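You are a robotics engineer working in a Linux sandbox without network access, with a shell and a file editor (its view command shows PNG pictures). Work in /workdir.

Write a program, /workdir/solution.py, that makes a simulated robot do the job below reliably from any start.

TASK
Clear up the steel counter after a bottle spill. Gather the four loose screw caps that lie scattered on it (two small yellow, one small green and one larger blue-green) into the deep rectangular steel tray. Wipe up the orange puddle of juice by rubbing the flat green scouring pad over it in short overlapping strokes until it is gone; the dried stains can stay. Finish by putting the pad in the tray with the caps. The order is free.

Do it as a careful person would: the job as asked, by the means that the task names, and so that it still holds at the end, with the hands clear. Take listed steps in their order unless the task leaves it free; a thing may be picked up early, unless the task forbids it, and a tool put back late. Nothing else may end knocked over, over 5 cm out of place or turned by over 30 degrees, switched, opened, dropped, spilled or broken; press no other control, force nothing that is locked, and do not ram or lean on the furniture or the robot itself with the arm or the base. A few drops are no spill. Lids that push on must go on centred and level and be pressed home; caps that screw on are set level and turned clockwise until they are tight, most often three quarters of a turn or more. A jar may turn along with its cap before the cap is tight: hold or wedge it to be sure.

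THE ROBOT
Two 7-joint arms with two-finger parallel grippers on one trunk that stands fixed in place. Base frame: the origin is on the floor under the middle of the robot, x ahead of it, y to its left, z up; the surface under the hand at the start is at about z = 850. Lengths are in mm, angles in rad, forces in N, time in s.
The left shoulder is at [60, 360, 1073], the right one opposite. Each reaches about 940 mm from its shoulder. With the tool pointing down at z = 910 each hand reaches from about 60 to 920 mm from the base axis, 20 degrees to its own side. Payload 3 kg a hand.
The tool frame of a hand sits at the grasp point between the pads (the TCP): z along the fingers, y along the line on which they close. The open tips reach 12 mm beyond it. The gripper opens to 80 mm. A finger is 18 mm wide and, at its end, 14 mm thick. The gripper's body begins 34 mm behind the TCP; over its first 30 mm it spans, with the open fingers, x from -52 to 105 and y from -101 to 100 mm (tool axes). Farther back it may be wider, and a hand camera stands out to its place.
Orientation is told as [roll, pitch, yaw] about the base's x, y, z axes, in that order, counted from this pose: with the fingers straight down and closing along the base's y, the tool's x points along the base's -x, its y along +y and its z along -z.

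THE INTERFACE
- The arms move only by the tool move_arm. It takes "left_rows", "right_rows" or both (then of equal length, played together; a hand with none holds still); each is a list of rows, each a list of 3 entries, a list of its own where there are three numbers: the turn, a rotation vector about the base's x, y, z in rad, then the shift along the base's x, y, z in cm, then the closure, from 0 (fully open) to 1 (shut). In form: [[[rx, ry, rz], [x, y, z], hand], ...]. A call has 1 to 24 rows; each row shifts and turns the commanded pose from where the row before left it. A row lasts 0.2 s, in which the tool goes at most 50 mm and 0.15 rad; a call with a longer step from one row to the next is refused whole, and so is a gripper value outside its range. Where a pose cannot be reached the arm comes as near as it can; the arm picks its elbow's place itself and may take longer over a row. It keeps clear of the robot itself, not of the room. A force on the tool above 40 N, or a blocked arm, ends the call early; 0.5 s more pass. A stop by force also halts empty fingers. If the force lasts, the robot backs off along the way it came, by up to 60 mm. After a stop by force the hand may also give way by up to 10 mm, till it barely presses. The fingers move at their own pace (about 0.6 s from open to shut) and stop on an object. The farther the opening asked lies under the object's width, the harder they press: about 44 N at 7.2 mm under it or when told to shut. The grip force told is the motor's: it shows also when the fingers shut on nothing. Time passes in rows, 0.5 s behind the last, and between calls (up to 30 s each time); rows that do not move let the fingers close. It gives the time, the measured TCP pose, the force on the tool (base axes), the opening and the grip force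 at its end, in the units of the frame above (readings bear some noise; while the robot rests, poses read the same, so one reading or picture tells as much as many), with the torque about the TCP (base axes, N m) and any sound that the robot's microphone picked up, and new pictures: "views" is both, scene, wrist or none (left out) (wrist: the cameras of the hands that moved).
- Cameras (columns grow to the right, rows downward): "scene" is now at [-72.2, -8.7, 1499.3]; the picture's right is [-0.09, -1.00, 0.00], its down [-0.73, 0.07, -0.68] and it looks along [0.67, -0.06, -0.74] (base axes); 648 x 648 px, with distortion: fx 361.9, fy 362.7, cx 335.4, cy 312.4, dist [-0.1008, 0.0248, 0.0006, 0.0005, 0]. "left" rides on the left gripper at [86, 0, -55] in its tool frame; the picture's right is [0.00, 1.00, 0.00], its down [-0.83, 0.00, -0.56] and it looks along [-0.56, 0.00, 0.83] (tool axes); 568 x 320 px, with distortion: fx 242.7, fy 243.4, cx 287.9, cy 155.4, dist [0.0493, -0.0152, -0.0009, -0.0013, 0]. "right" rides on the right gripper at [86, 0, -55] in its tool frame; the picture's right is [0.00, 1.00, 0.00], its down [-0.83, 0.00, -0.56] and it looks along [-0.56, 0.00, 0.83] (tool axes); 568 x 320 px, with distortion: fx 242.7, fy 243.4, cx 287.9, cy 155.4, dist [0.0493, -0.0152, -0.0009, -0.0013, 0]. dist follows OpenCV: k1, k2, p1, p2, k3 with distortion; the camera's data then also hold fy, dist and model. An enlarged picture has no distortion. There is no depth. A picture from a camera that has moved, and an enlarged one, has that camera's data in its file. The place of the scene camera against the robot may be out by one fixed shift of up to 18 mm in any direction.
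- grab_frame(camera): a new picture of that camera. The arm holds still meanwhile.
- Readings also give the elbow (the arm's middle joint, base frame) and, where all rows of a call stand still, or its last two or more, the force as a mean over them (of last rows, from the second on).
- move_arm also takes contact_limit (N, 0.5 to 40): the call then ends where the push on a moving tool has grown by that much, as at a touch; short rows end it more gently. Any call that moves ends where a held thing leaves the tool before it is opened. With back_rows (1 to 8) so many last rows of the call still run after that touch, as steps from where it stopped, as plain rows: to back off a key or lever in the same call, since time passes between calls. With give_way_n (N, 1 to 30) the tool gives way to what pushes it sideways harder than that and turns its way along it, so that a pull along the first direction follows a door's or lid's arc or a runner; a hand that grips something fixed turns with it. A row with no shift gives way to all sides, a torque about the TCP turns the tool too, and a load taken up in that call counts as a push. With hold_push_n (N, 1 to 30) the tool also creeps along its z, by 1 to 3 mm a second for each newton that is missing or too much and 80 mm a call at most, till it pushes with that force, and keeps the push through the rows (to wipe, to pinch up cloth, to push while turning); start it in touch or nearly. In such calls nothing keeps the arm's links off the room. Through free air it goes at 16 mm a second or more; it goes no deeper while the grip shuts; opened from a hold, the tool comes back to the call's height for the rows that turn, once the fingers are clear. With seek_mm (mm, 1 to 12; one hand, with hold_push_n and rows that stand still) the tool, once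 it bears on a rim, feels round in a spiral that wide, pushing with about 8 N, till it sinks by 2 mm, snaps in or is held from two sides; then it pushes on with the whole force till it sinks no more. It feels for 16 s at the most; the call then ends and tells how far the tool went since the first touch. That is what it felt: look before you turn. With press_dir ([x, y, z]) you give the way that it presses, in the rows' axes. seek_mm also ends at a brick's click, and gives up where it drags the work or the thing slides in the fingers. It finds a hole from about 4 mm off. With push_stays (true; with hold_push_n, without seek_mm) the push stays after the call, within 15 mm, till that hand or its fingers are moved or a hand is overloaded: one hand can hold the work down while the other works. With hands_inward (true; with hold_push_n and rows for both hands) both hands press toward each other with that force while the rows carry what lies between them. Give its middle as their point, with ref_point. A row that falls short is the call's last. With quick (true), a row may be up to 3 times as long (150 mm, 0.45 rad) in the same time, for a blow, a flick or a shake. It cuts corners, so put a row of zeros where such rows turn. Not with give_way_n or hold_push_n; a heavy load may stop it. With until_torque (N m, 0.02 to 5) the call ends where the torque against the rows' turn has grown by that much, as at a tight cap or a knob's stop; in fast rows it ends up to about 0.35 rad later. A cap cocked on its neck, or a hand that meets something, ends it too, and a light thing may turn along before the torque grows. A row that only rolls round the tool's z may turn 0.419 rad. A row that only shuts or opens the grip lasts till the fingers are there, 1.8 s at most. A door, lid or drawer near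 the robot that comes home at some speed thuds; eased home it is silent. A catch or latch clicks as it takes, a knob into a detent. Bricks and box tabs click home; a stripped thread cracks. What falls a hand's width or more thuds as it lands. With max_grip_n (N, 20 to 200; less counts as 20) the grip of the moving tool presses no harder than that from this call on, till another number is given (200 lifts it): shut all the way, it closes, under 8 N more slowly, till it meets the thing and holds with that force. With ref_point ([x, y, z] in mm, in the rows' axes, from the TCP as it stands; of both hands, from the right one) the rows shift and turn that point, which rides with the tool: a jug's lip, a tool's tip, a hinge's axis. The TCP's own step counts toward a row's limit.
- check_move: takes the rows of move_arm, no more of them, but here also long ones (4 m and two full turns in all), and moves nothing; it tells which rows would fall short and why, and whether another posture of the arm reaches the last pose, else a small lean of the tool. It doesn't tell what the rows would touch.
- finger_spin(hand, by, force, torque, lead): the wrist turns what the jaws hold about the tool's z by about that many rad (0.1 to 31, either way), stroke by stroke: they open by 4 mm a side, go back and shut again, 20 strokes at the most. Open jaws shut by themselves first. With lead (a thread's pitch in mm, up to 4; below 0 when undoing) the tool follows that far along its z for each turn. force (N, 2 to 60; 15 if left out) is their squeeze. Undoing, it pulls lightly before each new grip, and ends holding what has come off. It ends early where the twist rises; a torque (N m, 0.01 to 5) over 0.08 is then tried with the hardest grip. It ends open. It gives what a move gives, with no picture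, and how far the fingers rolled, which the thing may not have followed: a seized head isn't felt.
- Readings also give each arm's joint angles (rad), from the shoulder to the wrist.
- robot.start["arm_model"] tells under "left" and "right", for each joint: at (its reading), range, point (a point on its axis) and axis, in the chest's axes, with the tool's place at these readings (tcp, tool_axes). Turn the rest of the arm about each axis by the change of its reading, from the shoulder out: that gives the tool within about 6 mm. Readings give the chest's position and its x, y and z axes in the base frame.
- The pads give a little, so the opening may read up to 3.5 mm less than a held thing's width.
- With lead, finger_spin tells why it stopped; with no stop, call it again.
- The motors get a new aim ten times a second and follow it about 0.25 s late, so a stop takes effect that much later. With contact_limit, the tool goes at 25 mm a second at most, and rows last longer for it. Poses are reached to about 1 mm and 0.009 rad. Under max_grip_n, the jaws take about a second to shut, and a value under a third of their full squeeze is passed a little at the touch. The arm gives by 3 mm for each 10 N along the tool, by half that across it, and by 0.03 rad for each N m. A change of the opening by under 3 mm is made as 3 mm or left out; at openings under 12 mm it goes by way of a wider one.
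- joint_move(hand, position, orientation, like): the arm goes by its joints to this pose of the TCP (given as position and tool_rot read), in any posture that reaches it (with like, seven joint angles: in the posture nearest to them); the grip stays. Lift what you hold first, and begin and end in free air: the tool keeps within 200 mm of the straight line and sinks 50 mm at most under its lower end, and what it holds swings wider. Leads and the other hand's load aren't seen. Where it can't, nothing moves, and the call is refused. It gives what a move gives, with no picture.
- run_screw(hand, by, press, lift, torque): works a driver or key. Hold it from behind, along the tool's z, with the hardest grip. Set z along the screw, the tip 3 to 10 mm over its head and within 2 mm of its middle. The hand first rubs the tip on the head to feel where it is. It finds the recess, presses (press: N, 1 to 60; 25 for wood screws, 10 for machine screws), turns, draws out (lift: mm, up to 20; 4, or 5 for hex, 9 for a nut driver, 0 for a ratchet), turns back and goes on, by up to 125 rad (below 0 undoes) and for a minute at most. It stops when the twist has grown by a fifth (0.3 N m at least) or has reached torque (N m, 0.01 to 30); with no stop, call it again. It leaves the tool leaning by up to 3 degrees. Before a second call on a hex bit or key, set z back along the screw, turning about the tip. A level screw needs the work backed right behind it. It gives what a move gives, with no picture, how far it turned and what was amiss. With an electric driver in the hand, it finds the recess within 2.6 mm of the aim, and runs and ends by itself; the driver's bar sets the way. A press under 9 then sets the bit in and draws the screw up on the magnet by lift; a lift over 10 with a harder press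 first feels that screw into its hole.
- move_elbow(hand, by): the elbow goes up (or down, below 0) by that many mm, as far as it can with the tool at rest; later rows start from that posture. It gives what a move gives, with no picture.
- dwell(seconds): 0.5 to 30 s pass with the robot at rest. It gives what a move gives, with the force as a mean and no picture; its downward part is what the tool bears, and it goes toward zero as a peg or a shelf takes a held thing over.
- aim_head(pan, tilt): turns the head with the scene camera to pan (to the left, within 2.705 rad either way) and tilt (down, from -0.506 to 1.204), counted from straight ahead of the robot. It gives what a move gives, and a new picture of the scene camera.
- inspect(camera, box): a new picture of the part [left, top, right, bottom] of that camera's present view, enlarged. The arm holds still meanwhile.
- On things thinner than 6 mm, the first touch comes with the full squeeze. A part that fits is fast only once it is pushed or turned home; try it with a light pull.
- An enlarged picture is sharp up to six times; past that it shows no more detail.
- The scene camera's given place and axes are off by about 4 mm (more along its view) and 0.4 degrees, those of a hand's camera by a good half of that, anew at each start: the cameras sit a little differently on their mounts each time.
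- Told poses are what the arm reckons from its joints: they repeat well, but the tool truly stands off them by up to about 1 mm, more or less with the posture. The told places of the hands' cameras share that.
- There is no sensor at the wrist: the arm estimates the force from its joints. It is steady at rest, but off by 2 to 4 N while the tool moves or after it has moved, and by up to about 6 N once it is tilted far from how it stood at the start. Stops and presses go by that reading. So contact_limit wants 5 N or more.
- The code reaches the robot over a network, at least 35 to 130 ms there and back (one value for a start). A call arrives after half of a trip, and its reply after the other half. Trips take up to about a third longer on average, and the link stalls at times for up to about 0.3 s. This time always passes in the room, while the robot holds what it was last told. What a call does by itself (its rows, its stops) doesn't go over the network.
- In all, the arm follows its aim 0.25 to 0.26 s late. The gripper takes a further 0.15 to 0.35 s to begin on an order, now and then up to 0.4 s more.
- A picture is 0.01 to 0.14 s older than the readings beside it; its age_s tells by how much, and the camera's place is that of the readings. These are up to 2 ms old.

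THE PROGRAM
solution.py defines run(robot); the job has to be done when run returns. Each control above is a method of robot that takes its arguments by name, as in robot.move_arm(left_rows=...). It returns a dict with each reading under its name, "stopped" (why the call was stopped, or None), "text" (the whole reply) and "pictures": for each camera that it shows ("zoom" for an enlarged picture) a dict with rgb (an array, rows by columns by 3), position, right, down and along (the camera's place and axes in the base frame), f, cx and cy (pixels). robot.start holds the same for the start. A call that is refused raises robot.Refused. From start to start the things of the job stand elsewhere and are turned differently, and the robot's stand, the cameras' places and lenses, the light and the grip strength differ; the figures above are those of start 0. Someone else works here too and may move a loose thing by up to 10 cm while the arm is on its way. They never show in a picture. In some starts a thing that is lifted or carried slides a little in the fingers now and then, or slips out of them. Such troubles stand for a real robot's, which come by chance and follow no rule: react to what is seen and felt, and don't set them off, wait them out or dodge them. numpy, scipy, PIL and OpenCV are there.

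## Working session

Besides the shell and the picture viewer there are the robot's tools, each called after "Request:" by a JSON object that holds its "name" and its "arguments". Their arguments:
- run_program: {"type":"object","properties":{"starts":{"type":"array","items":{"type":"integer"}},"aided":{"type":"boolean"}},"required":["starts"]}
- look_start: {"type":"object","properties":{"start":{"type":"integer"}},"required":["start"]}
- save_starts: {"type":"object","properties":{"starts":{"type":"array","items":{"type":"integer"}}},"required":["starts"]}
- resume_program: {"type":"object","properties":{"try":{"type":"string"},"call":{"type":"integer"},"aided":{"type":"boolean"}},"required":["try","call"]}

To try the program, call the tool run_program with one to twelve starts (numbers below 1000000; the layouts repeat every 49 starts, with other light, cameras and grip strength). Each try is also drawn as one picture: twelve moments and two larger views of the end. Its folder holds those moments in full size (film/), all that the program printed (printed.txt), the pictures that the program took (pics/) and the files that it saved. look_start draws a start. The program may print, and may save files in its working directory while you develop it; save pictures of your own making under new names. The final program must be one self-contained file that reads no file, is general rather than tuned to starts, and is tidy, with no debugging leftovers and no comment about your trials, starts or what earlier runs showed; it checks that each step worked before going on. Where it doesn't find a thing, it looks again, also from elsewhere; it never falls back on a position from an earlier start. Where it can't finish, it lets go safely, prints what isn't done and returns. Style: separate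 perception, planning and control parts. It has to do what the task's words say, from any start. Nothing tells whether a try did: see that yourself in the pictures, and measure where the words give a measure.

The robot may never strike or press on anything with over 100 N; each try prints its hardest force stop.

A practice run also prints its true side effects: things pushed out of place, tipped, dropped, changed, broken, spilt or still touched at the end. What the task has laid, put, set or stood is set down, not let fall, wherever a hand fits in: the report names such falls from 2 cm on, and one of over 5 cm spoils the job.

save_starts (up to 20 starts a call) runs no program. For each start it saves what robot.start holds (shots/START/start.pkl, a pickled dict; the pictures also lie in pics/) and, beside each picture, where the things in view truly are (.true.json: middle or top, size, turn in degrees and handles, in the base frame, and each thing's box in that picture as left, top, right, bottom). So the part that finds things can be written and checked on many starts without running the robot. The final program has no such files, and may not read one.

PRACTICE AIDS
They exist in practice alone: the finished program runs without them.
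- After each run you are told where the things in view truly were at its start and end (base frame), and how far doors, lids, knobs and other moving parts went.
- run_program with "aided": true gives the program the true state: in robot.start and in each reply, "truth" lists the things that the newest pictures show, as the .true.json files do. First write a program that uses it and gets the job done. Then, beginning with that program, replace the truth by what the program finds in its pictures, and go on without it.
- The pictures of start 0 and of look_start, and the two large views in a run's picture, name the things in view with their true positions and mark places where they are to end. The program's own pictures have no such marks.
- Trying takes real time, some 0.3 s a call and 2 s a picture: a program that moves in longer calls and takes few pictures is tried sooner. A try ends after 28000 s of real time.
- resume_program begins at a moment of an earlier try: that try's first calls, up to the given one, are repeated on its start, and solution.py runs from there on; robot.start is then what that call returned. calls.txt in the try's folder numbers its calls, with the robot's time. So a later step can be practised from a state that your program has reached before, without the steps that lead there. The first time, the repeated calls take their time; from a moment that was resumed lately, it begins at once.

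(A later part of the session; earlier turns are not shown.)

```bash
cd /workdir; cat src/p0_head.py src/p1_perception.py
```

```text
"""Clear a counter after a spill: caps into the tray, puddle wiped up, pad into the tray.

Lengths are in mm, angles in rad and forces in N, in the robot's base frame.
The file has four parts: geometry, perception, planning and control.
"""
import contextlib
import itertools
import math
from dataclasses import dataclass, replace

import cv2
import numpy as np
from scipy.optimize import minimize
from scipy.spatial.transform import Rotation

COUNTER_Z = 850.0
WORK_AREA = ((200.0, 900.0), (-720.0, 480.0))

TRAY_HALF = np.array([162.5, 132.5])
TRAY_CORNER = 35.0
RIM_WIDTH = 15.0
RIM_Z = COUNTER_Z + 100.0
TRAY_FLOOR_Z = COUNTER_Z + 3.0
WALL_TAPER = 10.0

PAD_SIZE = np.array([146.0, 97.0])
PAD_THICKNESS = 9.0

FINGER_REACH = 12.0
FULL_OPENING = 80.0
FINGERS_DOWN = np.diag([-1.0, 1.0, -1.0])


@dataclass(frozen=True)
class CapKind:
    colour: str
    radius: float
    height: float
    count: int


CAP_KINDS = (
    CapKind("yellow", 13.5, 11.0, 2),
    CapKind("green", 13.5, 11.0, 1),
    CapKind("teal", 24.0, 22.0, 1),
)


# --------------------------------------------------------------------------- geometry

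def turn2(angle):
    c, s = math.cos(angle), math.sin(angle)
    return np.array([[c, -s], [s, c]])


def at_height(xy, z):
    xy = np.asarray(xy, float)
    return np.concatenate([xy, np.full(xy.shape[:-1] + (1,), float(z))], axis=-1)


def distance(a, b):
    return float(np.linalg.norm(np.asarray(a, float) - b))


def wrap(angle, period=2 * math.pi):
    return (angle + period / 2) % period - period / 2


def box_points(xs, ys, zs):
    return np.stack(np.meshgrid(xs, ys, zs, indexing="ij"), -1).reshape(-1, 3).astype(float)


def in_work_area(xy):
    return all(low < value < high for value, (low, high) in zip(xy, WORK_AREA))


def tool_axes(yaw, lean):
    """Fingers down, turned by yaw, then leant towards the hand camera's side."""
    c, s = math.cos(lean), math.sin(lean)
    turn = np.eye(3)
    turn[:2, :2] = turn2(yaw)
    return turn @ np.array([[c, 0.0, -s], [0.0, 1.0, 0.0], [s, 0.0, c]]) @ FINGERS_DOWN


@dataclass(frozen=True)
class Pose:
    position: np.ndarray
    yaw: float = 0.0
    lean: float = 0.0

    @property
    def axes(self):
        return tool_axes(self.yaw, self.lean)

    def to_base(self, tool_points):
        return self.position + np.asarray(tool_points, float) @ self.axes.T

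    def backed_to(self, z):
        """The pose drawn back along the fingers until the TCP is at height z."""
        along = self.axes[:, 2]
        return replace(self, position=self.position + along * (z - self.position[2]) / along[2])

    def at_z(self, z):
        return replace(self, position=at_height(self.position[:2], z))


@dataclass(frozen=True)
class Tray:
    xy: np.ndarray
    yaw: float

    def to_base(self, local):
        return self.xy + np.asarray(local, float) @ turn2(self.yaw).T

    def to_local(self, xy):
        return (np.asarray(xy, float) - self.xy) @ turn2(self.yaw)

    def outside_by(self, xy, inset=0.0):
        """Signed distance from the rim's outer edge, drawn in by inset; negative inside."""
        corner = max(TRAY_CORNER - inset, 20.0)
        q = np.abs(self.to_local(xy)) - (TRAY_HALF - inset - corner)
        return np.linalg.norm(np.maximum(q, 0), axis=-1) + np.minimum(q.max(-1), 0) - corner

    def holds(self, xy):
        return bool(self.outside_by(xy, RIM_WIDTH + WALL_TAPER) < 0)

    def shift_from(self, other):
        """How far the rim lies from the other tray's rim, at the most."""
        swing = abs(wrap(self.yaw - other.yaw, math.pi)) * TRAY_HALF[0]
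        return distance(self.xy, other.xy) + swing


@dataclass(frozen=True)
class Cap:
    kind: CapKind
    xy: np.ndarray
    fit: float = 1.0
    sightings: int = 1

    def same_as(self, other):
        return self.kind == other.kind and distance(self.xy, other.xy) < 1.7 * self.kind.radius


def of_kind(caps, kind):
    return [cap for cap in caps if cap.kind == kind]


@dataclass(frozen=True)
class Pad:
    xy: np.ndarray
    yaw: float
    fit: float = 1.0


@dataclass(frozen=True)
class Puddle:
    outline: np.ndarray
    xy: np.ndarray
    area: float


# ------------------------------------------------------------------------- perception

# Hue range in degrees and least saturation, after white balance.
COLOURS = {
    "yellow": (37.0, 58.0, 0.52),
    "green": (100.0, 150.0, 0.28),
    "teal": (162.0, 198.0, 0.33),
    "orange": (24.0, 36.0, 0.27),
}
JUICE_HUE = 29.0
JUICE_TINT = 0.06


class View:
    """One picture with its camera model; hidden lists point clouds that block the sight."""

    def __init__(self, picture, hidden=()):
        self.position = np.array(picture["position"], float)
        self.axes = np.array([picture[key] for key in ("right", "down", "along")], float)
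        self.focal = np.array([picture["f"], picture.get("fy", picture["f"])], float)
        self.centre = np.array([picture["cx"], picture["cy"]], float)
        self.dist = np.array(picture.get("dist", np.zeros(5)), float)
        rgb = self._balanced(np.asarray(picture["rgb"], np.float32) / 255)
        self.rgb = cv2.GaussianBlur(rgb, (0, 0), 0.7)
        self.hsv = cv2.cvtColor(self.rgb, cv2.COLOR_RGB2HSV)
        self.log_grey = np.log(rgb.mean(2) + 0.05)
        self.clear = np.ones(rgb.shape[:2], np.uint8)
        for cloud in hidden:
            self._hide(cloud)

    @staticmethod
    def _balanced(rgb):
        pixels = rgb[::3, ::3].reshape(-1, 3)
        top, low = pixels.max(1), pixels.min(1)
        grey = pixels[(top - low < 0.25 * top) & (top > 0.15) & (top < 0.9)]
        if len(grey) < 100:
            return rgb
        return rgb / np.median(grey / grey.mean(1, keepdims=True), 0)

    def _hide(self, cloud):
        local = (cloud - self.position) @ self.axes.T
        local = local[local[:, 2] > 5.0]
        if len(local) >= 3:
            pixels = np.clip(self.centre + self.focal * local[:, :2] / local[:, 2:], -9e3, 9e3)
            cv2.fillConvexPoly(self.clear, cv2.convexHull(pixels.astype(np.int32)), 0)

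    def project(self, points):
        """Pixels of base points; those far outside the lens's field land off the picture."""
        local = (np.asarray(points, float) - self.position) @ self.axes.T
        depth = np.maximum(local[..., 2], 1e-3)
        x, y = local[..., 0] / depth, local[..., 1] / depth
        r2 = x * x + y * y
        k1, k2, p1, p2, k3 = self.dist
        gain = 1 + r2 * (k1 + r2 * (k2 + r2 * k3))
        bent = np.stack([x * gain + 2 * p1 * x * y + p2 * (r2 + 2 * x * x),
                         y * gain + 2 * p2 * x * y + p1 * (r2 + 2 * y * y)], -1)
        return np.where((r2 < 3.0)[..., None], self.centre + self.focal * bent, -1e3)

    def cast(self, pixels, z):
        """The xy places where the pixels' rays meet the level plane at z."""
        pixels = (np.asarray(pixels, float).reshape(-1, 1, 2) - self.centre) / self.focal
        rays = at_height(cv2.undistortPoints(pixels, np.eye(3), self.dist)[:, 0], 1.0) @ self.axes
        reach = (z - self.position[2]) / np.minimum(rays[:, 2:], -1e-3)
        return self.position[:2] + reach * rays[:, :2]

    def plan(self, image, centre, half, z, step):
        """The image as seen from above on the plane at z (rows: x), and where it is valid."""
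        ticks = np.arange(-round(half / step), round(half / step) + 1) * step
        grid = np.stack(np.meshgrid(ticks, ticks, indexing="ij"), -1) + centre
        pixels = self.project(at_height(grid, z)).astype(np.float32)
        patch = cv2.remap(image.astype(np.float32), pixels, None, cv2.INTER_LINEAR,
                          borderMode=cv2.BORDER_REPLICATE)
        return patch, cv2.remap(self.clear, pixels, None, cv2.INTER_NEAREST), grid

    def shows(self, xy, half, z=COUNTER_Z):
        return bool(self.plan(self.clear, xy, half, z, half / 4)[1].all())

    def mask(self, colour):
        low, high, saturation = COLOURS[colour]
        hue, sat, value = cv2.split(self.hsv)
        mask = (hue > low) & (hue < high) & (sat > saturation) & (value > 0.06)
        return mask.astype(np.uint8) & self.clear


@dataclass(frozen=True)
class Blob:
    mask: np.ndarray
    outline: np.ndarray
    area: float
    xy: np.ndarray


def find_blobs(view, mask, z):
    """The mask's connected patches, measured on the level plane at z."""
    mask = cv2.medianBlur(mask, 3)
    contours, _ = cv2.findContours(mask, cv2.RETR_EXTERNAL, cv2.CHAIN_APPROX_NONE)
    blobs = []
    for contour in contours:
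        if cv2.contourArea(contour) < 12:
            continue
        outline = view.cast(contour, z).astype(np.float32)
        moments = cv2.moments(outline)
        if moments["m00"] < 1:
            continue
        xy = np.array([moments["m10"], moments["m01"]]) / moments["m00"]
        if in_work_area(xy):
            filled = cv2.drawContours(np.zeros_like(mask), [contour], -1, 1, -1)
            blobs.append(Blob(filled, outline, moments["m00"], xy))
    return blobs


def fit_cap(view, blob, kind):
    """Fit the cap's round top to a blob, by the edge that faces away from the camera."""
    step, ring = 0.5, 4.0
    top_z, top_radius = COUNTER_Z + kind.height, kind.radius - 1.0
    chroma = view.rgb - view.rgb.mean(2, keepdims=True)
    colour = np.median(chroma[blob.mask > 0], 0)
    likeness = np.clip(chroma @ colour / (0.7 * colour @ colour), 0, 1)
    patch, valid, grid = view.plan(likeness, blob.xy, 2.2 * kind.radius + 8, top_z, step)
    size = round((kind.radius + ring) / step)
    offsets = (np.moveaxis(np.indices((2 * size + 1,) * 2), 0, -1) - size) * step
    radius = np.linalg.norm(offsets, axis=-1)
    towards = view.position[:2] - blob.xy
    far_side = offsets @ towards < 0.2 * radius * np.linalg.norm(towards)
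    inside = (radius < top_radius) & (radius > top_radius - 2 * ring)
    outside = (radius > top_radius) & (radius < top_radius + ring) & far_side
    template = (inside / inside.sum() - outside / outside.sum()).astype(np.float32)
    scores = cv2.filter2D(patch * valid, -1, template, borderType=cv2.BORDER_CONSTANT)
    best = np.unravel_index(scores.argmax(), scores.shape)
    return Cap(kind, grid[best], float(scores[best]))


def find_caps(view):
    """Everything in the view that has a cap's colour and about its size, best fit first."""
    caps = []
    for kind in CAP_KINDS:
        middle_z = COUNTER_Z + kind.height / 2
        for blob in find_blobs(view, view.mask(kind.colour), middle_z):
            slant = distance(blob.xy, view.position[:2]) / (view.position[2] - middle_z)
            expected = kind.radius * (math.pi * kind.radius + 2 * kind.height * slant)
            if 0.3 < blob.area / expected < 1.9:
                caps.append(fit_cap(view, blob, kind))
    return sorted(caps, key=lambda cap: -cap.fit)


def sort_caps(views, tray):
    """The caps in the tray and those outside it; mirror images in its walls are left out.

    A cap that several views show keeps the place that the first of them gives.
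    """
    stored, loose = [], []
    for view in views:
        share = (RIM_Z - COUNTER_Z) / (view.position[2] - COUNTER_Z)
        for cap in find_caps(view):
            sight_at_rim = cap.xy + share * (view.position[:2] - cap.xy)
            through_opening = tray.outside_by(sight_at_rim) < 0
            if cap.fit < 0.35 or through_opening != (tray.outside_by(cap.xy, RIM_WIDTH) < 0):
                continue
            group = stored if through_opening else loose
            for index, other in enumerate(group):
                if cap.same_as(other):
                    group[index] = replace(other, sightings=other.sightings + 1)
                    break
            else:
                group.append(cap)
    return stored, loose


def coloured_spots(view, centre, half):
    """Places round centre where something coloured lies on the counter."""
    coloured = (view.hsv[..., 1] > 0.33) & (view.hsv[..., 2] > 0.1)
    patch, valid, grid = view.plan(coloured, centre, half, COUNTER_Z + 8, 4.0)
    return grid[(patch > 0.5) & (valid > 0)]


def find_pad(view):
    """The pad; its fit tells how well the green patch matches a whole pad lying flat."""
    blobs = find_blobs(view, view.mask("green"), COUNTER_Z + PAD_THICKNESS / 2)
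    blobs = [blob for blob in blobs if 0.25 < blob.area / PAD_SIZE.prod() < 1.6]
    if not blobs:
        return None
    blob = max(blobs, key=lambda blob: blob.area)
    xy, size, degrees = cv2.minAreaRect(blob.outline)
    yaw = math.radians(degrees) + (math.pi / 2 if size[0] < size[1] else 0.0)
    size = np.sort(size)[::-1]
    match = np.minimum(size / PAD_SIZE, PAD_SIZE / size).prod()
    return Pad(np.array(xy), yaw, float(match * blob.area / size.prod()))


def pad_lies_at(view, pad):
    """Whether the view shows the pad's green all over that place."""
    top_z = COUNTER_Z + PAD_THICKNESS
    green, valid, grid = view.plan(view.mask("green"), pad.xy, 90.0, top_z, 3.0)
    inside = (np.abs((grid - pad.xy) @ turn2(pad.yaw)) < PAD_SIZE / 2 - 8).all(-1) & (valid > 0)
    return bool(inside.any() and green[inside].mean() > 0.9)


def find_puddle(view):
    """The patch most like fresh juice: dried stains are redder and duller, wood is longer."""
    best, least = None, 1.0
    for blob in find_blobs(view, view.mask("orange"), COUNTER_Z):
        hue, sat, _ = np.median(view.hsv[blob.mask > 0], 0)
        width, length = sorted(cv2.minAreaRect(blob.outline)[1])
        unlike = abs(hue - JUICE_HUE) / 3.5
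        if 800 < blob.area < 12000 and length < 1.8 * width and sat > 0.32 and unlike < least:
            best, least = Puddle(blob.outline[:, :2].astype(float), blob.xy, blob.area), unlike
    return best


def juice_left(view, puddle):
    """Places on and beside the puddle's patch that are still more orange than the bare steel."""
    radius = np.linalg.norm(puddle.outline - puddle.xy, axis=1).max() + 15
    patch, valid, grid = view.plan(view.rgb, puddle.xy, radius + 30, COUNTER_Z, 1.0)
    red, green, blue = cv2.split(cv2.GaussianBlur(patch, (0, 0), 2.0))
    tint = (red - (green + blue) / 2) / ((red + green + blue) / 3 + 0.02)
    near = np.linalg.norm(grid - puddle.xy, axis=-1) < radius
    steel = tint[~near & (valid > 0)]
    if len(steel) == 0:
        return np.empty((0, 2))
    found = ((tint > np.median(steel) + JUICE_TINT) & near & (valid > 0)).astype(np.uint8)
    return grid[cv2.morphologyEx(found, cv2.MORPH_OPEN, np.ones((3, 3), np.uint8)) > 0]


def rim_outline(inset, spacing=6.0):
    """Points and outward normals round the rim, in the tray's own axes."""
    corner = TRAY_CORNER - inset
    core = TRAY_HALF - TRAY_CORNER
    points, normals = [], []
    signs = np.array([(1, 1), (-1, 1), (-1, -1), (1, -1)])
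    for k in range(4):
        start, end = signs[k] * core, signs[(k + 1) % 4] * core
        for angle in (k + np.arange(0, 1, spacing / (corner * math.pi / 2))) * math.pi / 2:
            normals.append(turn2(angle)[:, 0])
            points.append(start + corner * normals[-1])
        for share in np.arange(0, 1, spacing / distance(start, end)):
            normals.append(turn2((k + 1) * math.pi / 2)[:, 0])
            points.append(start + share * (end - start) + corner * normals[-1])
    return np.array(points), np.array(normals)


RIM_INNER, RIM_OUTER = rim_outline(RIM_WIDTH), rim_outline(0.0)


def edge_field(view, centre, half, step, blur):
    """Edges on the rim's plane: signed direction (2 channels), unsigned (2) and validity."""
    patch, valid, _ = view.plan(view.log_grey, centre, half, RIM_Z, step)
    valid = cv2.erode(valid, np.ones((round(3 * blur / step) * 2 + 1,) * 2, np.uint8))
    gx, gy = np.gradient(cv2.GaussianBlur(patch, (0, 0), blur / step), step)
    scale = valid / np.sqrt(gx * gx + gy * gy + 0.012 ** 2)
    gx, gy = gx * scale, gy * scale
    return np.stack([gx, gy, gx * gx - gy * gy, 2 * gx * gy, valid], -1).astype(np.float32)


def rim_template(yaw):
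    """Rim points with their weights on the edge field: the rim is brighter than the inside."""
    points, weights = [], []
    for (places, normals), signed, unsigned in ((RIM_INNER, 1.0, 0.3), (RIM_OUTER, 0.0, 0.6)):
        nx, ny = (normals @ turn2(yaw).T).T
        points.append(places @ turn2(yaw).T)
        weights.append(np.stack([signed * nx, signed * ny, unsigned * (nx * nx - ny * ny),
                                 unsigned * 2 * nx * ny], -1) / len(places))
    return np.concatenate(points), np.concatenate(weights)


def search_tray(view, centre, reach, yaws):
    """The best place of the rim on a coarse grid within reach of centre."""
    step = 3.0
    size = math.ceil(np.linalg.norm(TRAY_HALF) / step)
    span = round(reach / step)
    field = edge_field(view, centre, (size + span) * step, step, 3.0)[..., :4].copy()
    best, best_score = None, -np.inf
    for yaw in yaws:
        points, weights = rim_template(yaw)
        template = np.zeros((2 * size + 1, 2 * size + 1, 4), np.float32)
        np.add.at(template, tuple((np.round(points / step).astype(int) + size).T), weights)
        scores = cv2.matchTemplate(field, template, cv2.TM_CCORR)
        cell = np.unravel_index(scores.argmax(), scores.shape)
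        if scores[cell] > best_score:
            best, best_score = Tray(centre + (np.array(cell) - span) * step, yaw), scores[cell]
    return best


def refine_tray(view, tray):
    """Refine the tray's pose; also gives the strength of the rim's edges and the share seen."""
    half = 235.0
    field = edge_field(view, tray.xy, half, 1.0, 2.0)

    def sample(change):
        points, weights = rim_template(tray.yaw + change[2] / 150)
        cells = (points * (1 + change[3] / 400) + change[:2] + half).astype(np.float32)
        values = np.stack([cv2.remap(channel, cells[None, :, 1], cells[None, :, 0],
                                     cv2.INTER_LINEAR)[0] for channel in channels], -1)
        return (values[:, :4] * weights).sum(), values[:, 4].mean()

    channels = cv2.split(field)
    simplex = np.vstack([np.zeros(4), 3 * np.eye(4)])
    change = minimize(lambda c: 0.001 * c[3] ** 2 - sample(c)[0], simplex[0], method="Nelder-Mead",
                      options={"initial_simplex": simplex, "xatol": 0.2, "fatol": 1e-3}).x
    score, seen = sample(change)
    fitted = Tray(tray.xy + change[:2], tray.yaw + change[2] / 150)
    return fitted, float(score / max(seen, 0.05)), float(seen)


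def find_tray(view, near=None):
    """The tray, looked for round its last pose or else everywhere; None if the rim is unclear."""
    if near is None:
        centre, reach = np.mean(WORK_AREA, axis=1), 420.0
        yaws = np.radians(np.arange(0, 180, 2.0))
    else:
        centre, reach = near.xy, 130.0
        yaws = near.yaw + np.radians(np.arange(-40, 41, 2.0))
    tray, strength, seen = refine_tray(view, search_tray(view, centre, reach, yaws))
    log("tray fit", tray, round(strength, 2), round(seen, 2))
    return tray if strength > 0.6 and seen > 0.35 else None


def find_moved_tray(view, tray):
    """The tray's new pose, if the view shows its rim much better there than at the old one."""
    found = find_tray(view, tray)
    if found is None or found.shift_from(tray) < 15:
        return None
    nearby, old_strength, _ = refine_tray(view, tray)
    stayed = nearby.shift_from(tray) < 12 and old_strength > 0.75 * refine_tray(view, found)[1]
    return None if stayed else found
```

```bash
cd /workdir; cat src/p2_planning.py
```

```text
# --------------------------------------------------------------------------- planning

TRAVEL_Z = RIM_Z + 45.0
PAD_TRAVEL_Z = RIM_Z + 60.0
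PAD_LOOK_Z = RIM_Z + 100.0
PAD_HOVER_Z = COUNTER_Z + 52.0
WRIST_LENGTH = 207.0
MAX_STRETCH = 708.0
EASY_STRETCH = 670.0
CAP_GAP = 13.0
PINCH_OPENING = 72.0
STROKE_LENGTH = 60.0
STROKE_SPACING = 7.0

HAND_EDGES = box_points([-52, 105], [-101, 101], np.linspace(-34, -124, 10))
HAND_BODY = np.concatenate([
    box_points([-52, 105], np.linspace(-101, 101, 13), np.linspace(-34, -124, 10)),
    box_points(np.linspace(-52, 105, 9), [-101, 101], np.linspace(-34, -124, 10)),
])


def finger_tips(opening):
    ys = opening / 2 + np.array([0.0, 7.0, 14.0])
    return box_points([-9, 0, 9], np.concatenate([ys, -ys]), [FINGER_REACH])


def tip_depth(lean):
    """How far the lowest edge of the fingers lies under the TCP."""
    return FINGER_REACH * math.cos(lean) + 9.0 * abs(math.sin(lean))


def nearest_gap(points, others):
    if len(others) == 0:
        return math.inf
    return float(np.linalg.norm(points[:, None, :2] - np.asarray(others)[None], axis=-1).min())


def room_beside(pose, tray):
    """The gap between the hand's body and the outside of the tray."""
    body = pose.to_base(HAND_BODY)
    sideways = tray.outside_by(body[:, :2]) + RIM_WIDTH * (body[:, 2] < RIM_Z - 12)
    above = body[:, 2] - RIM_Z
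    return float(np.where(above > 0, np.hypot(np.maximum(sideways, 0), above), sideways).min())


def room_within(pose, tray, shifts=(0.0, 0.0)):
    """The gap between the hand's body and the tray's walls, for each shift of the pose."""
    body = pose.to_base(HAND_EDGES)
    body = body[body[:, 2] < RIM_Z + 15]
    taper = WALL_TAPER * np.clip((RIM_Z - body[:, 2]) / (RIM_Z - COUNTER_Z), 0, 1)
    places = body[:, :2] + np.asarray(shifts)[..., None, :]
    return (-tray.outside_by(places, RIM_WIDTH) - taper).min(-1)


@dataclass(frozen=True)
class Reach:
    """What one arm can reach with its fingers down; outward is +1 for the left, -1 the right."""
    shoulder: np.ndarray
    outward: float

    @property
    def working_yaw(self):
        """The yaw that has the hand's camera on the outer side."""
        return -self.outward * math.pi / 2

    def stretch(self, pose):
        wrist = pose.to_base([0, 0, -WRIST_LENGTH]) - self.shoulder
        return math.hypot(np.linalg.norm(wrist[:2]) - 88.0, wrist[2])

    def yaws(self, xy, base, period):
        """Those of base + k * period that the last joint allows at xy."""
        dx, dy = xy - self.shoulder[:2]
        middle = math.atan2(dy, dx) - 0.8 * self.outward
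        first = middle + wrap(base - middle, period)
        steps = math.ceil(math.pi / period)
        yaws = first + period * np.arange(-steps, steps + 1)
        return yaws[np.abs(yaws - middle) < 2.3]

    def effort(self, pose, from_yaw):
        """A cost for stretching, leaning and turning; infinite out of reach."""
        stretch = max(self.stretch(pose), self.stretch(pose.at_z(PAD_LOOK_Z)) - 10)
        if stretch > MAX_STRETCH:
            return math.inf
        return (0.5 * max(stretch - EASY_STRETCH, 0) + 35 * abs(pose.lean)
                + 3 * abs(pose.yaw - from_yaw))


def cheapest(options):
    cost, choice = min(options, key=lambda option: option[0], default=(math.inf, None))
    return choice if cost < math.inf else None


def plan_look(tray, reach, viewpoint=0):
    """A pose from which the hand's camera sees the counter on its own side of the tray."""
    back, aside, yaw = ((110, 310, 0.35), (-40, 330, 0.9), (190, 400, 0.0))[viewpoint % 3]
    x = min(max(tray.xy[0] - back, 300.0), 600.0)
    position = np.array([x, tray.xy[1] + aside * reach.outward, COUNTER_Z + 330])
    return Pose(position, -yaw * reach.outward, -0.25)


def plan_look_into(tray, reach):
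    """A pose from which the hand's camera sees the whole floor of the tray."""
    return Pose(at_height(tray.xy, COUNTER_Z + 260), reach.working_yaw, -0.3)


def plan_waiting(tray, reach, work_xy):
    """Where an idle hand waits: on its own side, and well away from the other hand's work."""
    pose = plan_look(tray, reach)
    further = max(reach.outward * (work_xy[1] - pose.position[1]) + 300, 0)
    return replace(pose, position=pose.position + [0, reach.outward * further, 0])


def plan_cap_grasp(cap, tray, clutter, reach, from_yaw):
    """A grasp that keeps the hand off the tray and the fingers off the cap's neighbours."""
    clutter = [xy for xy in clutter if distance(xy, cap.xy) > cap.kind.radius + 9]
    tips = finger_tips(2 * (cap.kind.radius + CAP_GAP))
    options = []
    for lean, off_centre in itertools.product(np.radians([0, 7, 14, 20]), (0.0, 5.0)):
        for yaw in reach.yaws(cap.xy, tray.yaw, math.radians(10)):
            xy = cap.xy - off_centre * turn2(yaw)[:, 0]
            pose = Pose(at_height(xy, COUNTER_Z + tip_depth(lean) + 1.0), yaw, lean)
            room = room_beside(pose, tray)
            if room < 2:
                continue
            crowding = 10 - min(nearest_gap(pose.to_base(tips), clutter), 10)
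            if lean > 0.2:
                under_camera = pose.to_base([[90, 0, -40]])
                crowding += 0.5 * (25 - min(nearest_gap(under_camera, clutter), 25))
            cost = (reach.effort(pose, from_yaw) + 2 * crowding + 2.2 * off_centre
                    - 1.3 * min(room, 9) - 1.3 * min(room, 16) - 0.2 * min(room, 35))
            options.append((cost, pose))
    return cheapest(options)


def poses_in_tray(tray, reach, z):
    """Poses at height z in the tray that leave the hand some room, each with that room."""
    places = tray.to_base(box_points(np.arange(-85, 86, 5), np.arange(-60, 61, 5), [0])[:, :2])
    for yaw in reach.yaws(tray.xy, tray.yaw, math.pi / 2):
        for lean in np.radians([0, 6, 12]):
            rooms = room_within(Pose(at_height([0, 0], z), yaw, lean), tray, places)
            for xy, room in zip(places[rooms >= 10], rooms[rooms >= 10]):
                yield Pose(at_height(xy, z), yaw, lean), float(room)


def reaches_tray(tray, reach):
    poses = poses_in_tray(tray, reach, TRAY_FLOOR_Z + FINGER_REACH)
    return any(reach.effort(pose, pose.yaw) < math.inf for pose, _ in poses)


def plan_cap_rest(kind, grasp, tray, stored, reach):
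    """Where to set a cap down in the tray, clear of the caps that are there."""
    tips = finger_tips(2 * kind.radius + CAP_GAP)
    options = []
    for pose, room in poses_in_tray(tray, reach, TRAY_FLOOR_Z + FINGER_REACH):
        gaps = [min(distance(pose.position[:2], cap.xy) - kind.radius,
                    nearest_gap(pose.to_base(tips), [cap.xy])) - cap.kind.radius for cap in stored]
        gap = min(gaps + [12.0])
        aside = np.minimum(np.abs(tray.to_local(pose.position[:2])), 50).sum()
        cost = (reach.effort(pose, grasp.yaw) - 4 * min(room, 14) - 0.2 * min(room, 20)
                - 0.7 * gap - 5 * min(gap - 4, 0) - 0.4 * aside + 10 * abs(pose.lean - grasp.lean))
        options.append((cost, pose.at_z(TRAY_FLOOR_Z + tip_depth(pose.lean))))
    return cheapest(options)


def plan_pad_pinch(pad, tray, reach, from_yaw):
    """The fingers stand on the pad, near its middle, and close across its short side."""
    room_for = room_within if tray.holds(pad.xy) else room_beside
    options = []
    for along, across, skew in itertools.product(range(-48, 49, 12), (-8, 0, 8), (-0.3, 0, 0.3)):
        xy = pad.xy + turn2(pad.yaw) @ [along, across]
        for yaw in reach.yaws(xy, pad.yaw + skew, math.pi):
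            pose = Pose(at_height(xy, COUNTER_Z + PAD_THICKNESS + FINGER_REACH), yaw)
            room = room_for(pose, tray)
            if room >= 5:
                awry = 0.6 * abs(along) + 1.5 * abs(across) + 50 * abs(skew)
                options.append((reach.effort(pose, from_yaw) + awry - min(room, 20), pose))
    return cheapest(options)


def plan_pad_carry(start, goal, tray):
    """The poses by which the pad goes to goal: low over the counter unless the tray is between."""
    steps = np.linspace(start.position, goal.position, 12)
    if all(room_beside(replace(goal, position=position), tray) > 2 for position in steps):
        return [goal]
    return [start.at_z(PAD_TRAVEL_Z), goal.at_z(PAD_TRAVEL_Z), goal]


def plan_strokes(points, yaw, tray):
    """A zigzag of short overlapping strokes, along the line of the jaws, that covers points."""
    axes = turn2(yaw + math.pi / 2)
    local = points @ axes
    middle = (local.min(0) + local.max(0)) / 2
    half = np.maximum(np.ptp(local, axis=0) / 2 + 3, [20.0, 12.0])
    length = min(2 * half[0], STROKE_LENGTH)
    count = math.ceil(2 * half[0] / STROKE_LENGTH - 0.3)
    bands = np.linspace(-1, 1, count) * (half[0] - length / 2) if count > 1 else [0.0]
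    lanes = np.linspace(-half[1], half[1], math.ceil(2 * half[1] / STROKE_SPACING) + 1)
    path = []
    for number, band in enumerate(bands):
        for lane in lanes[::(-1) ** number]:
            path.append((band + (-1) ** len(path) * length / 2, lane))
    poses = [Pose(at_height(xy, COUNTER_Z + FINGER_REACH + 4), yaw)
             for xy in (np.array(path) + middle) @ axes.T]
    return [pose for pose in poses if room_beside(pose, tray) > 5]


def plan_pad_aside(puddle, yaw, tray, reach):
    """Where to hold the pad so that the scene camera sees the wiped place."""
    options = []
    for rank, offset in enumerate(([150, -40], [150, 10], [110, 60], [110, -90])):
        pose = Pose(at_height(puddle.xy + offset, PAD_HOVER_Z), yaw)
        if room_beside(pose, tray) > 15:
            options.append((reach.effort(pose, yaw) + 20 * rank, pose))
    return cheapest(options) or Pose(at_height(puddle.xy, PAD_LOOK_Z), yaw)


def plan_pad_rest(tray, stored, reach, from_yaw):
    """Where to lay the pad in the tray: clear of the walls, and over as few caps as it can be."""
    corners = box_points([-1, 1], [-1, 1], [0]) * np.append(PAD_SIZE / 2, 0)
    options = []
    for pose, room in poses_in_tray(tray, reach, TRAY_FLOOR_Z + FINGER_REACH + 3):
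        margin = -tray.outside_by(pose.to_base(corners)[:, :2], RIM_WIDTH + WALL_TAPER).max()
        if margin < 5:
            continue
        cost = reach.effort(pose, from_yaw) - 3 * min(room, 18) - 0.5 * min(margin, 20)
        for cap in stored:
            local = (cap.xy - pose.position[:2]) @ turn2(pose.yaw)
            overlap = max((PAD_SIZE / 2 + cap.kind.radius - np.abs(local)).min(), 0)
            under_fingers = max(cap.kind.radius + 20 - np.linalg.norm(local), 0)
            cost += cap.kind.height * (0.008 * overlap + 0.02 * under_fingers)
        options.append((cost, pose))
    return cheapest(options)
```

```bash
cd /workdir; sed -n 1,330p src/p3_control.py
```

```text
# ---------------------------------------------------------------------------- control

FAST, STEADY, SLOW, GUARDED, CREEP = 45.0, 25.0, 10.0, 7.5, 3.6   # mm per row
CREEP_LENGTH = 21.0
ROW_TURN = 0.13
ROWS_PER_CALL = 24
TOUCH_N = 8.0
CAP_GRIP_N = 25.0
PAD_GRIP_N = 200.0
PINCH_PUSH_N = (11.0, 13.0, 16.0, 19.0)
WIPE_PUSH_N = 9.0
WIPE_STEP = 15.0
WIPE_PASSES = 4
LOOK_OPENING = 14.0
JUICE_SPECK = 20          # mm2 of tint that may be mere grain
MAX_SCENE_SHIFT = 45.0
ATTEMPTS = 8
ROUNDS = 2
HEAD_AIMS = ((-0.1, 0.85), (-0.45, 0.8), (0.3, 0.8))


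class StepFailed(Exception):
    """A step did not do what it was meant to; the job looks again and retries."""


class Arm:
    """One arm: its readings, its moves and what it carries."""

    def __init__(self, rig, side):
        self.rig, self.side = rig, side
        start = rig.robot.start
        shoulder = np.add(start["chest position"], start["arm_model"][side]["point"][0])
        self.reach = Reach(shoulder, 1.0 if side == "left" else -1.0)
        self.closure = 1 - self.opening / FULL_OPENING
        self.yaw_hint = 0.0
        self.load = None
        self.picked_at = None

    def reading(self, name):
        return np.array(self.rig.readings[f"{self.side}_{name}"], float)

    @property
    def opening(self):
        return float(self.reading("gripper_width"))

    @property
    def axes(self):
        return Rotation.from_euler("xyz", self.reading("tool_rot")).as_matrix() @ FINGERS_DOWN

    @property
    def pose(self):
        _, pitch, yaw = self.reading("tool_rot")
        return Pose(self.reading("position"), self.yaw_hint + wrap(yaw - self.yaw_hint), -pitch)

    @property
    def holds_load(self):
        """Whether the jaws' opening fits what they are meant to hold."""
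        if isinstance(self.load, Cap):
            return 0.5 * self.load.kind.height < self.opening < 2 * self.load.kind.radius + 6
        return self.load is not None and 1.5 < self.opening < 4 * PAD_THICKNESS

    def check_load(self):
        if not self.holds_load:
            raise StepFailed(f"the {self.side} hand does not hold its load")

    def set_opening(self, opening):
        """The opening that the next rows ask for."""
        self.closure = 1 - min(opening, FULL_OPENING) / FULL_OPENING

    def rows(self, legs):
        """Rows along straight legs, each a pose and the step per row."""
        rows, last, axes = [], self.pose, self.axes
        for pose, step in legs:
            turn = math.hypot(pose.yaw - last.yaw, pose.lean - last.lean)
            shift = pose.position - last.position
            count = max(1, math.ceil(np.linalg.norm(shift) / step), math.ceil(turn / ROW_TURN))
            for share in np.arange(1, count + 1) / count:
                between = tool_axes(last.yaw + share * (pose.yaw - last.yaw),
                                    last.lean + share * (pose.lean - last.lean))
                turn_vector = Rotation.from_matrix(between @ axes.T).as_rotvec()
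                turn_vector *= min(1.0, 1.1 * ROW_TURN / max(np.linalg.norm(turn_vector), 1e-9))
                rows.append([turn_vector.tolist(), (shift / count / 10).tolist(), self.closure])
                axes = Rotation.from_rotvec(turn_vector).as_matrix() @ axes
            last = pose
        return rows

    def still_rows(self, count):
        return [[[0.0] * 3, [0.0] * 3, self.closure]] * count

    def move(self, legs, **options):
        """Follow the legs; the hand must end at the last pose."""
        stopped = self.rig.play({self: self.rows(legs)}, **options)
        if stopped or distance(self.pose.position, legs[-1][0].position) > 15:
            raise StepFailed(f"the {self.side} hand did not arrive ({stopped or 'out of reach'})")

    def feel_to(self, pose):
        """Move until pose or a light touch, slowly at the end; gives how far above pose it ends."""
        legs = [(pose, CREEP)]
        back = self.pose.position - pose.position
        if np.linalg.norm(back) > 2 * CREEP_LENGTH:
            nearly = pose.position + CREEP_LENGTH * back / np.linalg.norm(back)
            legs.insert(0, (replace(pose, position=nearly), GUARDED))
        self.rig.play({self: self.rows(legs)}, contact_limit=TOUCH_N)
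        return self.pose.position[2] - pose.position[2]

    def grip(self, opening, rows=2, **options):
        self.set_opening(opening)
        self.rig.play({self: self.still_rows(rows)}, **options)

    def take(self, load, place):
        self.load, self.picked_at = load, place
        self.check_load()

    def release(self):
        self.grip(PINCH_OPENING if isinstance(self.load, Pad) else self.opening + CAP_GAP + 1)
        self.load = None

    def occluders(self, own_camera):
        """Point clouds whose hulls cover the parts of this arm that a camera may see."""
        pose, half = self.pose, self.opening / 2
        finger = np.concatenate([box_points([-13, 13], [half - 4, half + 20], [15, -5]),
                                 box_points([-13, 13], [half + 6, half + 32], [-34])])
        parts = [finger, finger * [1, -1, 1]]
        if isinstance(self.load, Pad):
            parts.append(box_points([-70, 70], [-52, 52], [32, -8]))
        elif self.load is not None:
            parts.append(box_points([-half - 5, half + 5], [-half, half], [18, -12]))
        if own_camera:
            return [pose.to_base(part) for part in parts]
        parts += [box_points([-35, 35], [-104, 104], [-34, -100]),
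                  box_points([-52, 105], [-22, 22], [-34, -100])]
        ball = box_points([-60, 60], [-60, 60], [-60, 60])
        joints = [self.reach.shoulder, self.reading("elbow"),
                  *pose.to_base([[0, 0, -WRIST_LENGTH], [0, 0, -150.0]])]
        links = [np.concatenate([a + ball, b + ball]) for a, b in zip(joints, joints[1:])]
        return [pose.to_base(part) for part in parts] + links


class Rig:
    """The robot: plays rows, and keeps the newest readings and pictures."""

    def __init__(self, robot):
        self.robot = robot
        self.readings = dict(robot.start)
        self.pictures = robot.start["pictures"]
        self.arms = [Arm(self, "left"), Arm(self, "right")]
        self.scene_shift = np.zeros(3)

    def call(self, control, **arguments):
        try:
            return getattr(self.robot, control)(**arguments)
        except self.robot.Refused as refusal:
            raise StepFailed(f"{control} was refused ({refusal})") from refusal

    def play(self, rows_by_arm, views=None, **options):
        """Play the arms' rows together; gives the reason if they were stopped."""
        count = max(len(rows) for rows in rows_by_arm.values())
        padded = {arm: rows + arm.still_rows(count - len(rows)) for arm, rows in rows_by_arm.items()}
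        for first in range(0, count, ROWS_PER_CALL):
            last = first + ROWS_PER_CALL
            arguments = {f"{arm.side}_rows": rows[first:last] for arm, rows in padded.items()}
            if views and last >= count:
                arguments["views"] = views
            reply = self.call("move_arm", **arguments, **options)
            self.readings.update(reply)
            self.pictures = reply.get("pictures") or {}
            for arm, rows in padded.items():
                arm.yaw_hint += sum(row[0][2] for row in rows[first:last]) / 2
                arm.yaw_hint = arm.pose.yaw
                log_move(self, arm, reply, options)
            if reply["stopped"]:
                return reply["stopped"]
        return None

    def aim_head(self, pan, tilt):
        self.pictures = self.call("aim_head", pan=pan, tilt=tilt)["pictures"]

    def correct_scene(self, offset):
        """Shift the scene camera's given place by offset, if that is plausible; gives the shift."""
        shift = at_height(offset, 0.0)
        if np.linalg.norm(self.scene_shift + shift) > MAX_SCENE_SHIFT:
            return np.zeros(3)
        self.scene_shift += shift
        return shift

    def view(self, camera):
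        """The camera's view as things now stand."""
        if camera not in self.pictures:
            self.pictures = {**self.pictures, **self.call("grab_frame", camera=camera)["pictures"]}
        return self._view(self.pictures[camera], camera)

    def scene_close_up(self, xy, half):
        """An enlarged view from the scene camera of the counter round xy."""
        scene = self.view("scene")
        square = box_points([-half, half], [-half, half], [0])
        corners = scene.project(at_height(xy, COUNTER_Z) + square)
        size = np.array(scene.clear.shape[::-1])
        box = [*np.clip(corners.min(0), 0, size - 20), *np.clip(corners.max(0), 20, size)]
        reply = self.call("inspect", camera="scene", box=[int(edge) for edge in box])
        return self._view(reply["pictures"]["zoom"], "scene")

    def _view(self, picture, camera):
        if camera == "scene":
            picture = {**picture, "position": picture["position"] + self.scene_shift}
        hidden = [cloud for arm in self.arms for cloud in arm.occluders(arm.side == camera)]
        return View(picture, hidden)


class Job:
    """The whole job: what is known of the counter, and the steps that change it."""

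    def __init__(self, robot):
        self.rig = Rig(robot)
        self.tray = self.pad = self.puddle = None
        self.stored, self.loose, self.setbacks = [], [], []
        self.wiped = False
        self.surveyed = False
        self.failed_pinches = 0
        self.viewpoint = 0

    # Looking.

    def spot_tray(self):
        """A rough pose of the tray from the scene camera, turning the head if it has to."""
        for aim in (None,) + HEAD_AIMS:
            if aim:
                self.rig.aim_head(*aim)
            scene = self.rig.view("scene")
            self.note_puddle(find_puddle(scene))
            tray = (self.tray and find_tray(scene, self.tray)) or find_tray(scene)
            if tray:
                self.note_tray(tray)
                return scene
        raise StepFailed("the tray is not in sight")

    def raise_hands(self):
        """Bring both hands high up, one on each side of the tray."""
        rows = {}
        for arm in self.rig.arms:
            arm.set_opening(LOOK_OPENING)
            rows[arm] = arm.rows(self.legs_to(arm, plan_look(self.tray, arm.reach, self.viewpoint)))
        self.rig.play(rows, views="both")

    def look_into_tray(self):
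        """The view of a hand's camera straight down into the tray."""
        looks = {arm: plan_look_into(self.tray, arm.reach) for arm in self.rig.arms}
        arm = min(looks, key=lambda arm: arm.reach.stretch(looks[arm]))
        self.make_way(arm, self.tray.xy)
        arm.set_opening(FULL_OPENING)
        arm.move(self.legs_to(arm, looks[arm]), views="wrist")
        return self.rig.view(arm.side)

    def survey(self):
        """Find everything anew: from both sides of the tray, from the head and from above."""
        if self.tray is None:
            self.spot_tray()
        self.raise_hands()
        sides = [self.rig.view(arm.side) for arm in self.rig.arms]
        scene = self.spot_tray()
        above = self.look_into_tray()
        tray = find_tray(above, self.tray)
        if tray:
            scene.position += self.rig.correct_scene(tray.xy - self.tray.xy)
            self.note_tray(tray)
        views = sides + [scene, above]
        self.note_caps(sort_caps([above], self.tray)[0], sort_caps(views, self.tray)[1])
        self.pad = max(filter(None, map(find_pad, views)), key=lambda pad: pad.fit, default=None)
        for view in sides + [scene]:
            self.note_puddle(find_puddle(view))
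        self.surveyed = True
        log("survey", self.tray, "stored", self.stored, "loose", self.loose, self.pad, self.puddle and self.puddle.xy, self.rig.scene_shift)

    def follow_tray(self):
        """Check the tray with the scene camera; tells whether it has been moved."""
        moved = find_moved_tray(self.rig.view("scene"), self.tray)
        if moved:
            log("TRAY MOVED", moved)
            self.note_tray(moved)
        return moved is not None

    def note_tray(self, tray):
        """The caps in the tray go along with it."""
        if self.tray:
            tray = replace(tray, yaw=self.tray.yaw + wrap(tray.yaw - self.tray.yaw, math.pi))
            self.stored = [replace(cap, xy=tray.to_base(self.tray.to_local(cap.xy)))
                           for cap in self.stored]
        self.tray = tray

    def note_caps(self, in_tray, loose):
        """A cap that was set in the tray counts as there, unless two cameras see it outside."""
        stored = []
        for kind in CAP_KINDS:
            inside = max(of_kind(in_tray, kind), of_kind(self.stored, kind), key=len)
            outside = sum(cap.sightings > 1 for cap in of_kind(loose, kind))
            stored += inside[:max(kind.count - outside, 0)]
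        self.stored, self.loose = stored, loose

    def note_puddle(self, puddle):
        """Keep the newest sight of the puddle that shows about all of it."""
        known = self.puddle
        if puddle and (known is None or (distance(puddle.xy, known.xy) < 60
                                         and puddle.area > 0.85 * known.area)):
            self.puddle = puddle

    def lacking(self, kind):
        return kind.count - len(of_kind(self.stored, kind))

    @property
    def pad_stored(self):
        return bool(self.pad and self.tray and self.tray.holds(self.pad.xy))

    # Moving about.

    def way_up(self, pose, z=TRAVEL_Z):
        """The pose at height z by which a hand leaves pose, or comes to it."""
        return pose.at_z(z) if self.tray.holds(pose.position[:2]) else pose.backed_to(z)

    def legs_to(self, arm, pose, travel_z=TRAVEL_Z):
        """Up over the tray's rim if the hand is lower than that, then straight to pose."""
        if arm.pose.position[2] < travel_z - 15:
            return [(self.way_up(arm.pose, travel_z), STEADY), (pose, FAST)]
        return [(pose, FAST)]

    def make_way(self, worker, work_xy):
        """Take the other arm out of the worker's way."""
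        other = next(arm for arm in self.rig.arms if arm is not worker)
        waiting = plan_waiting(self.tray, other.reach, work_xy)
        if distance(other.pose.position, waiting.position) > 60:
            other.move(self.legs_to(other, waiting))
```

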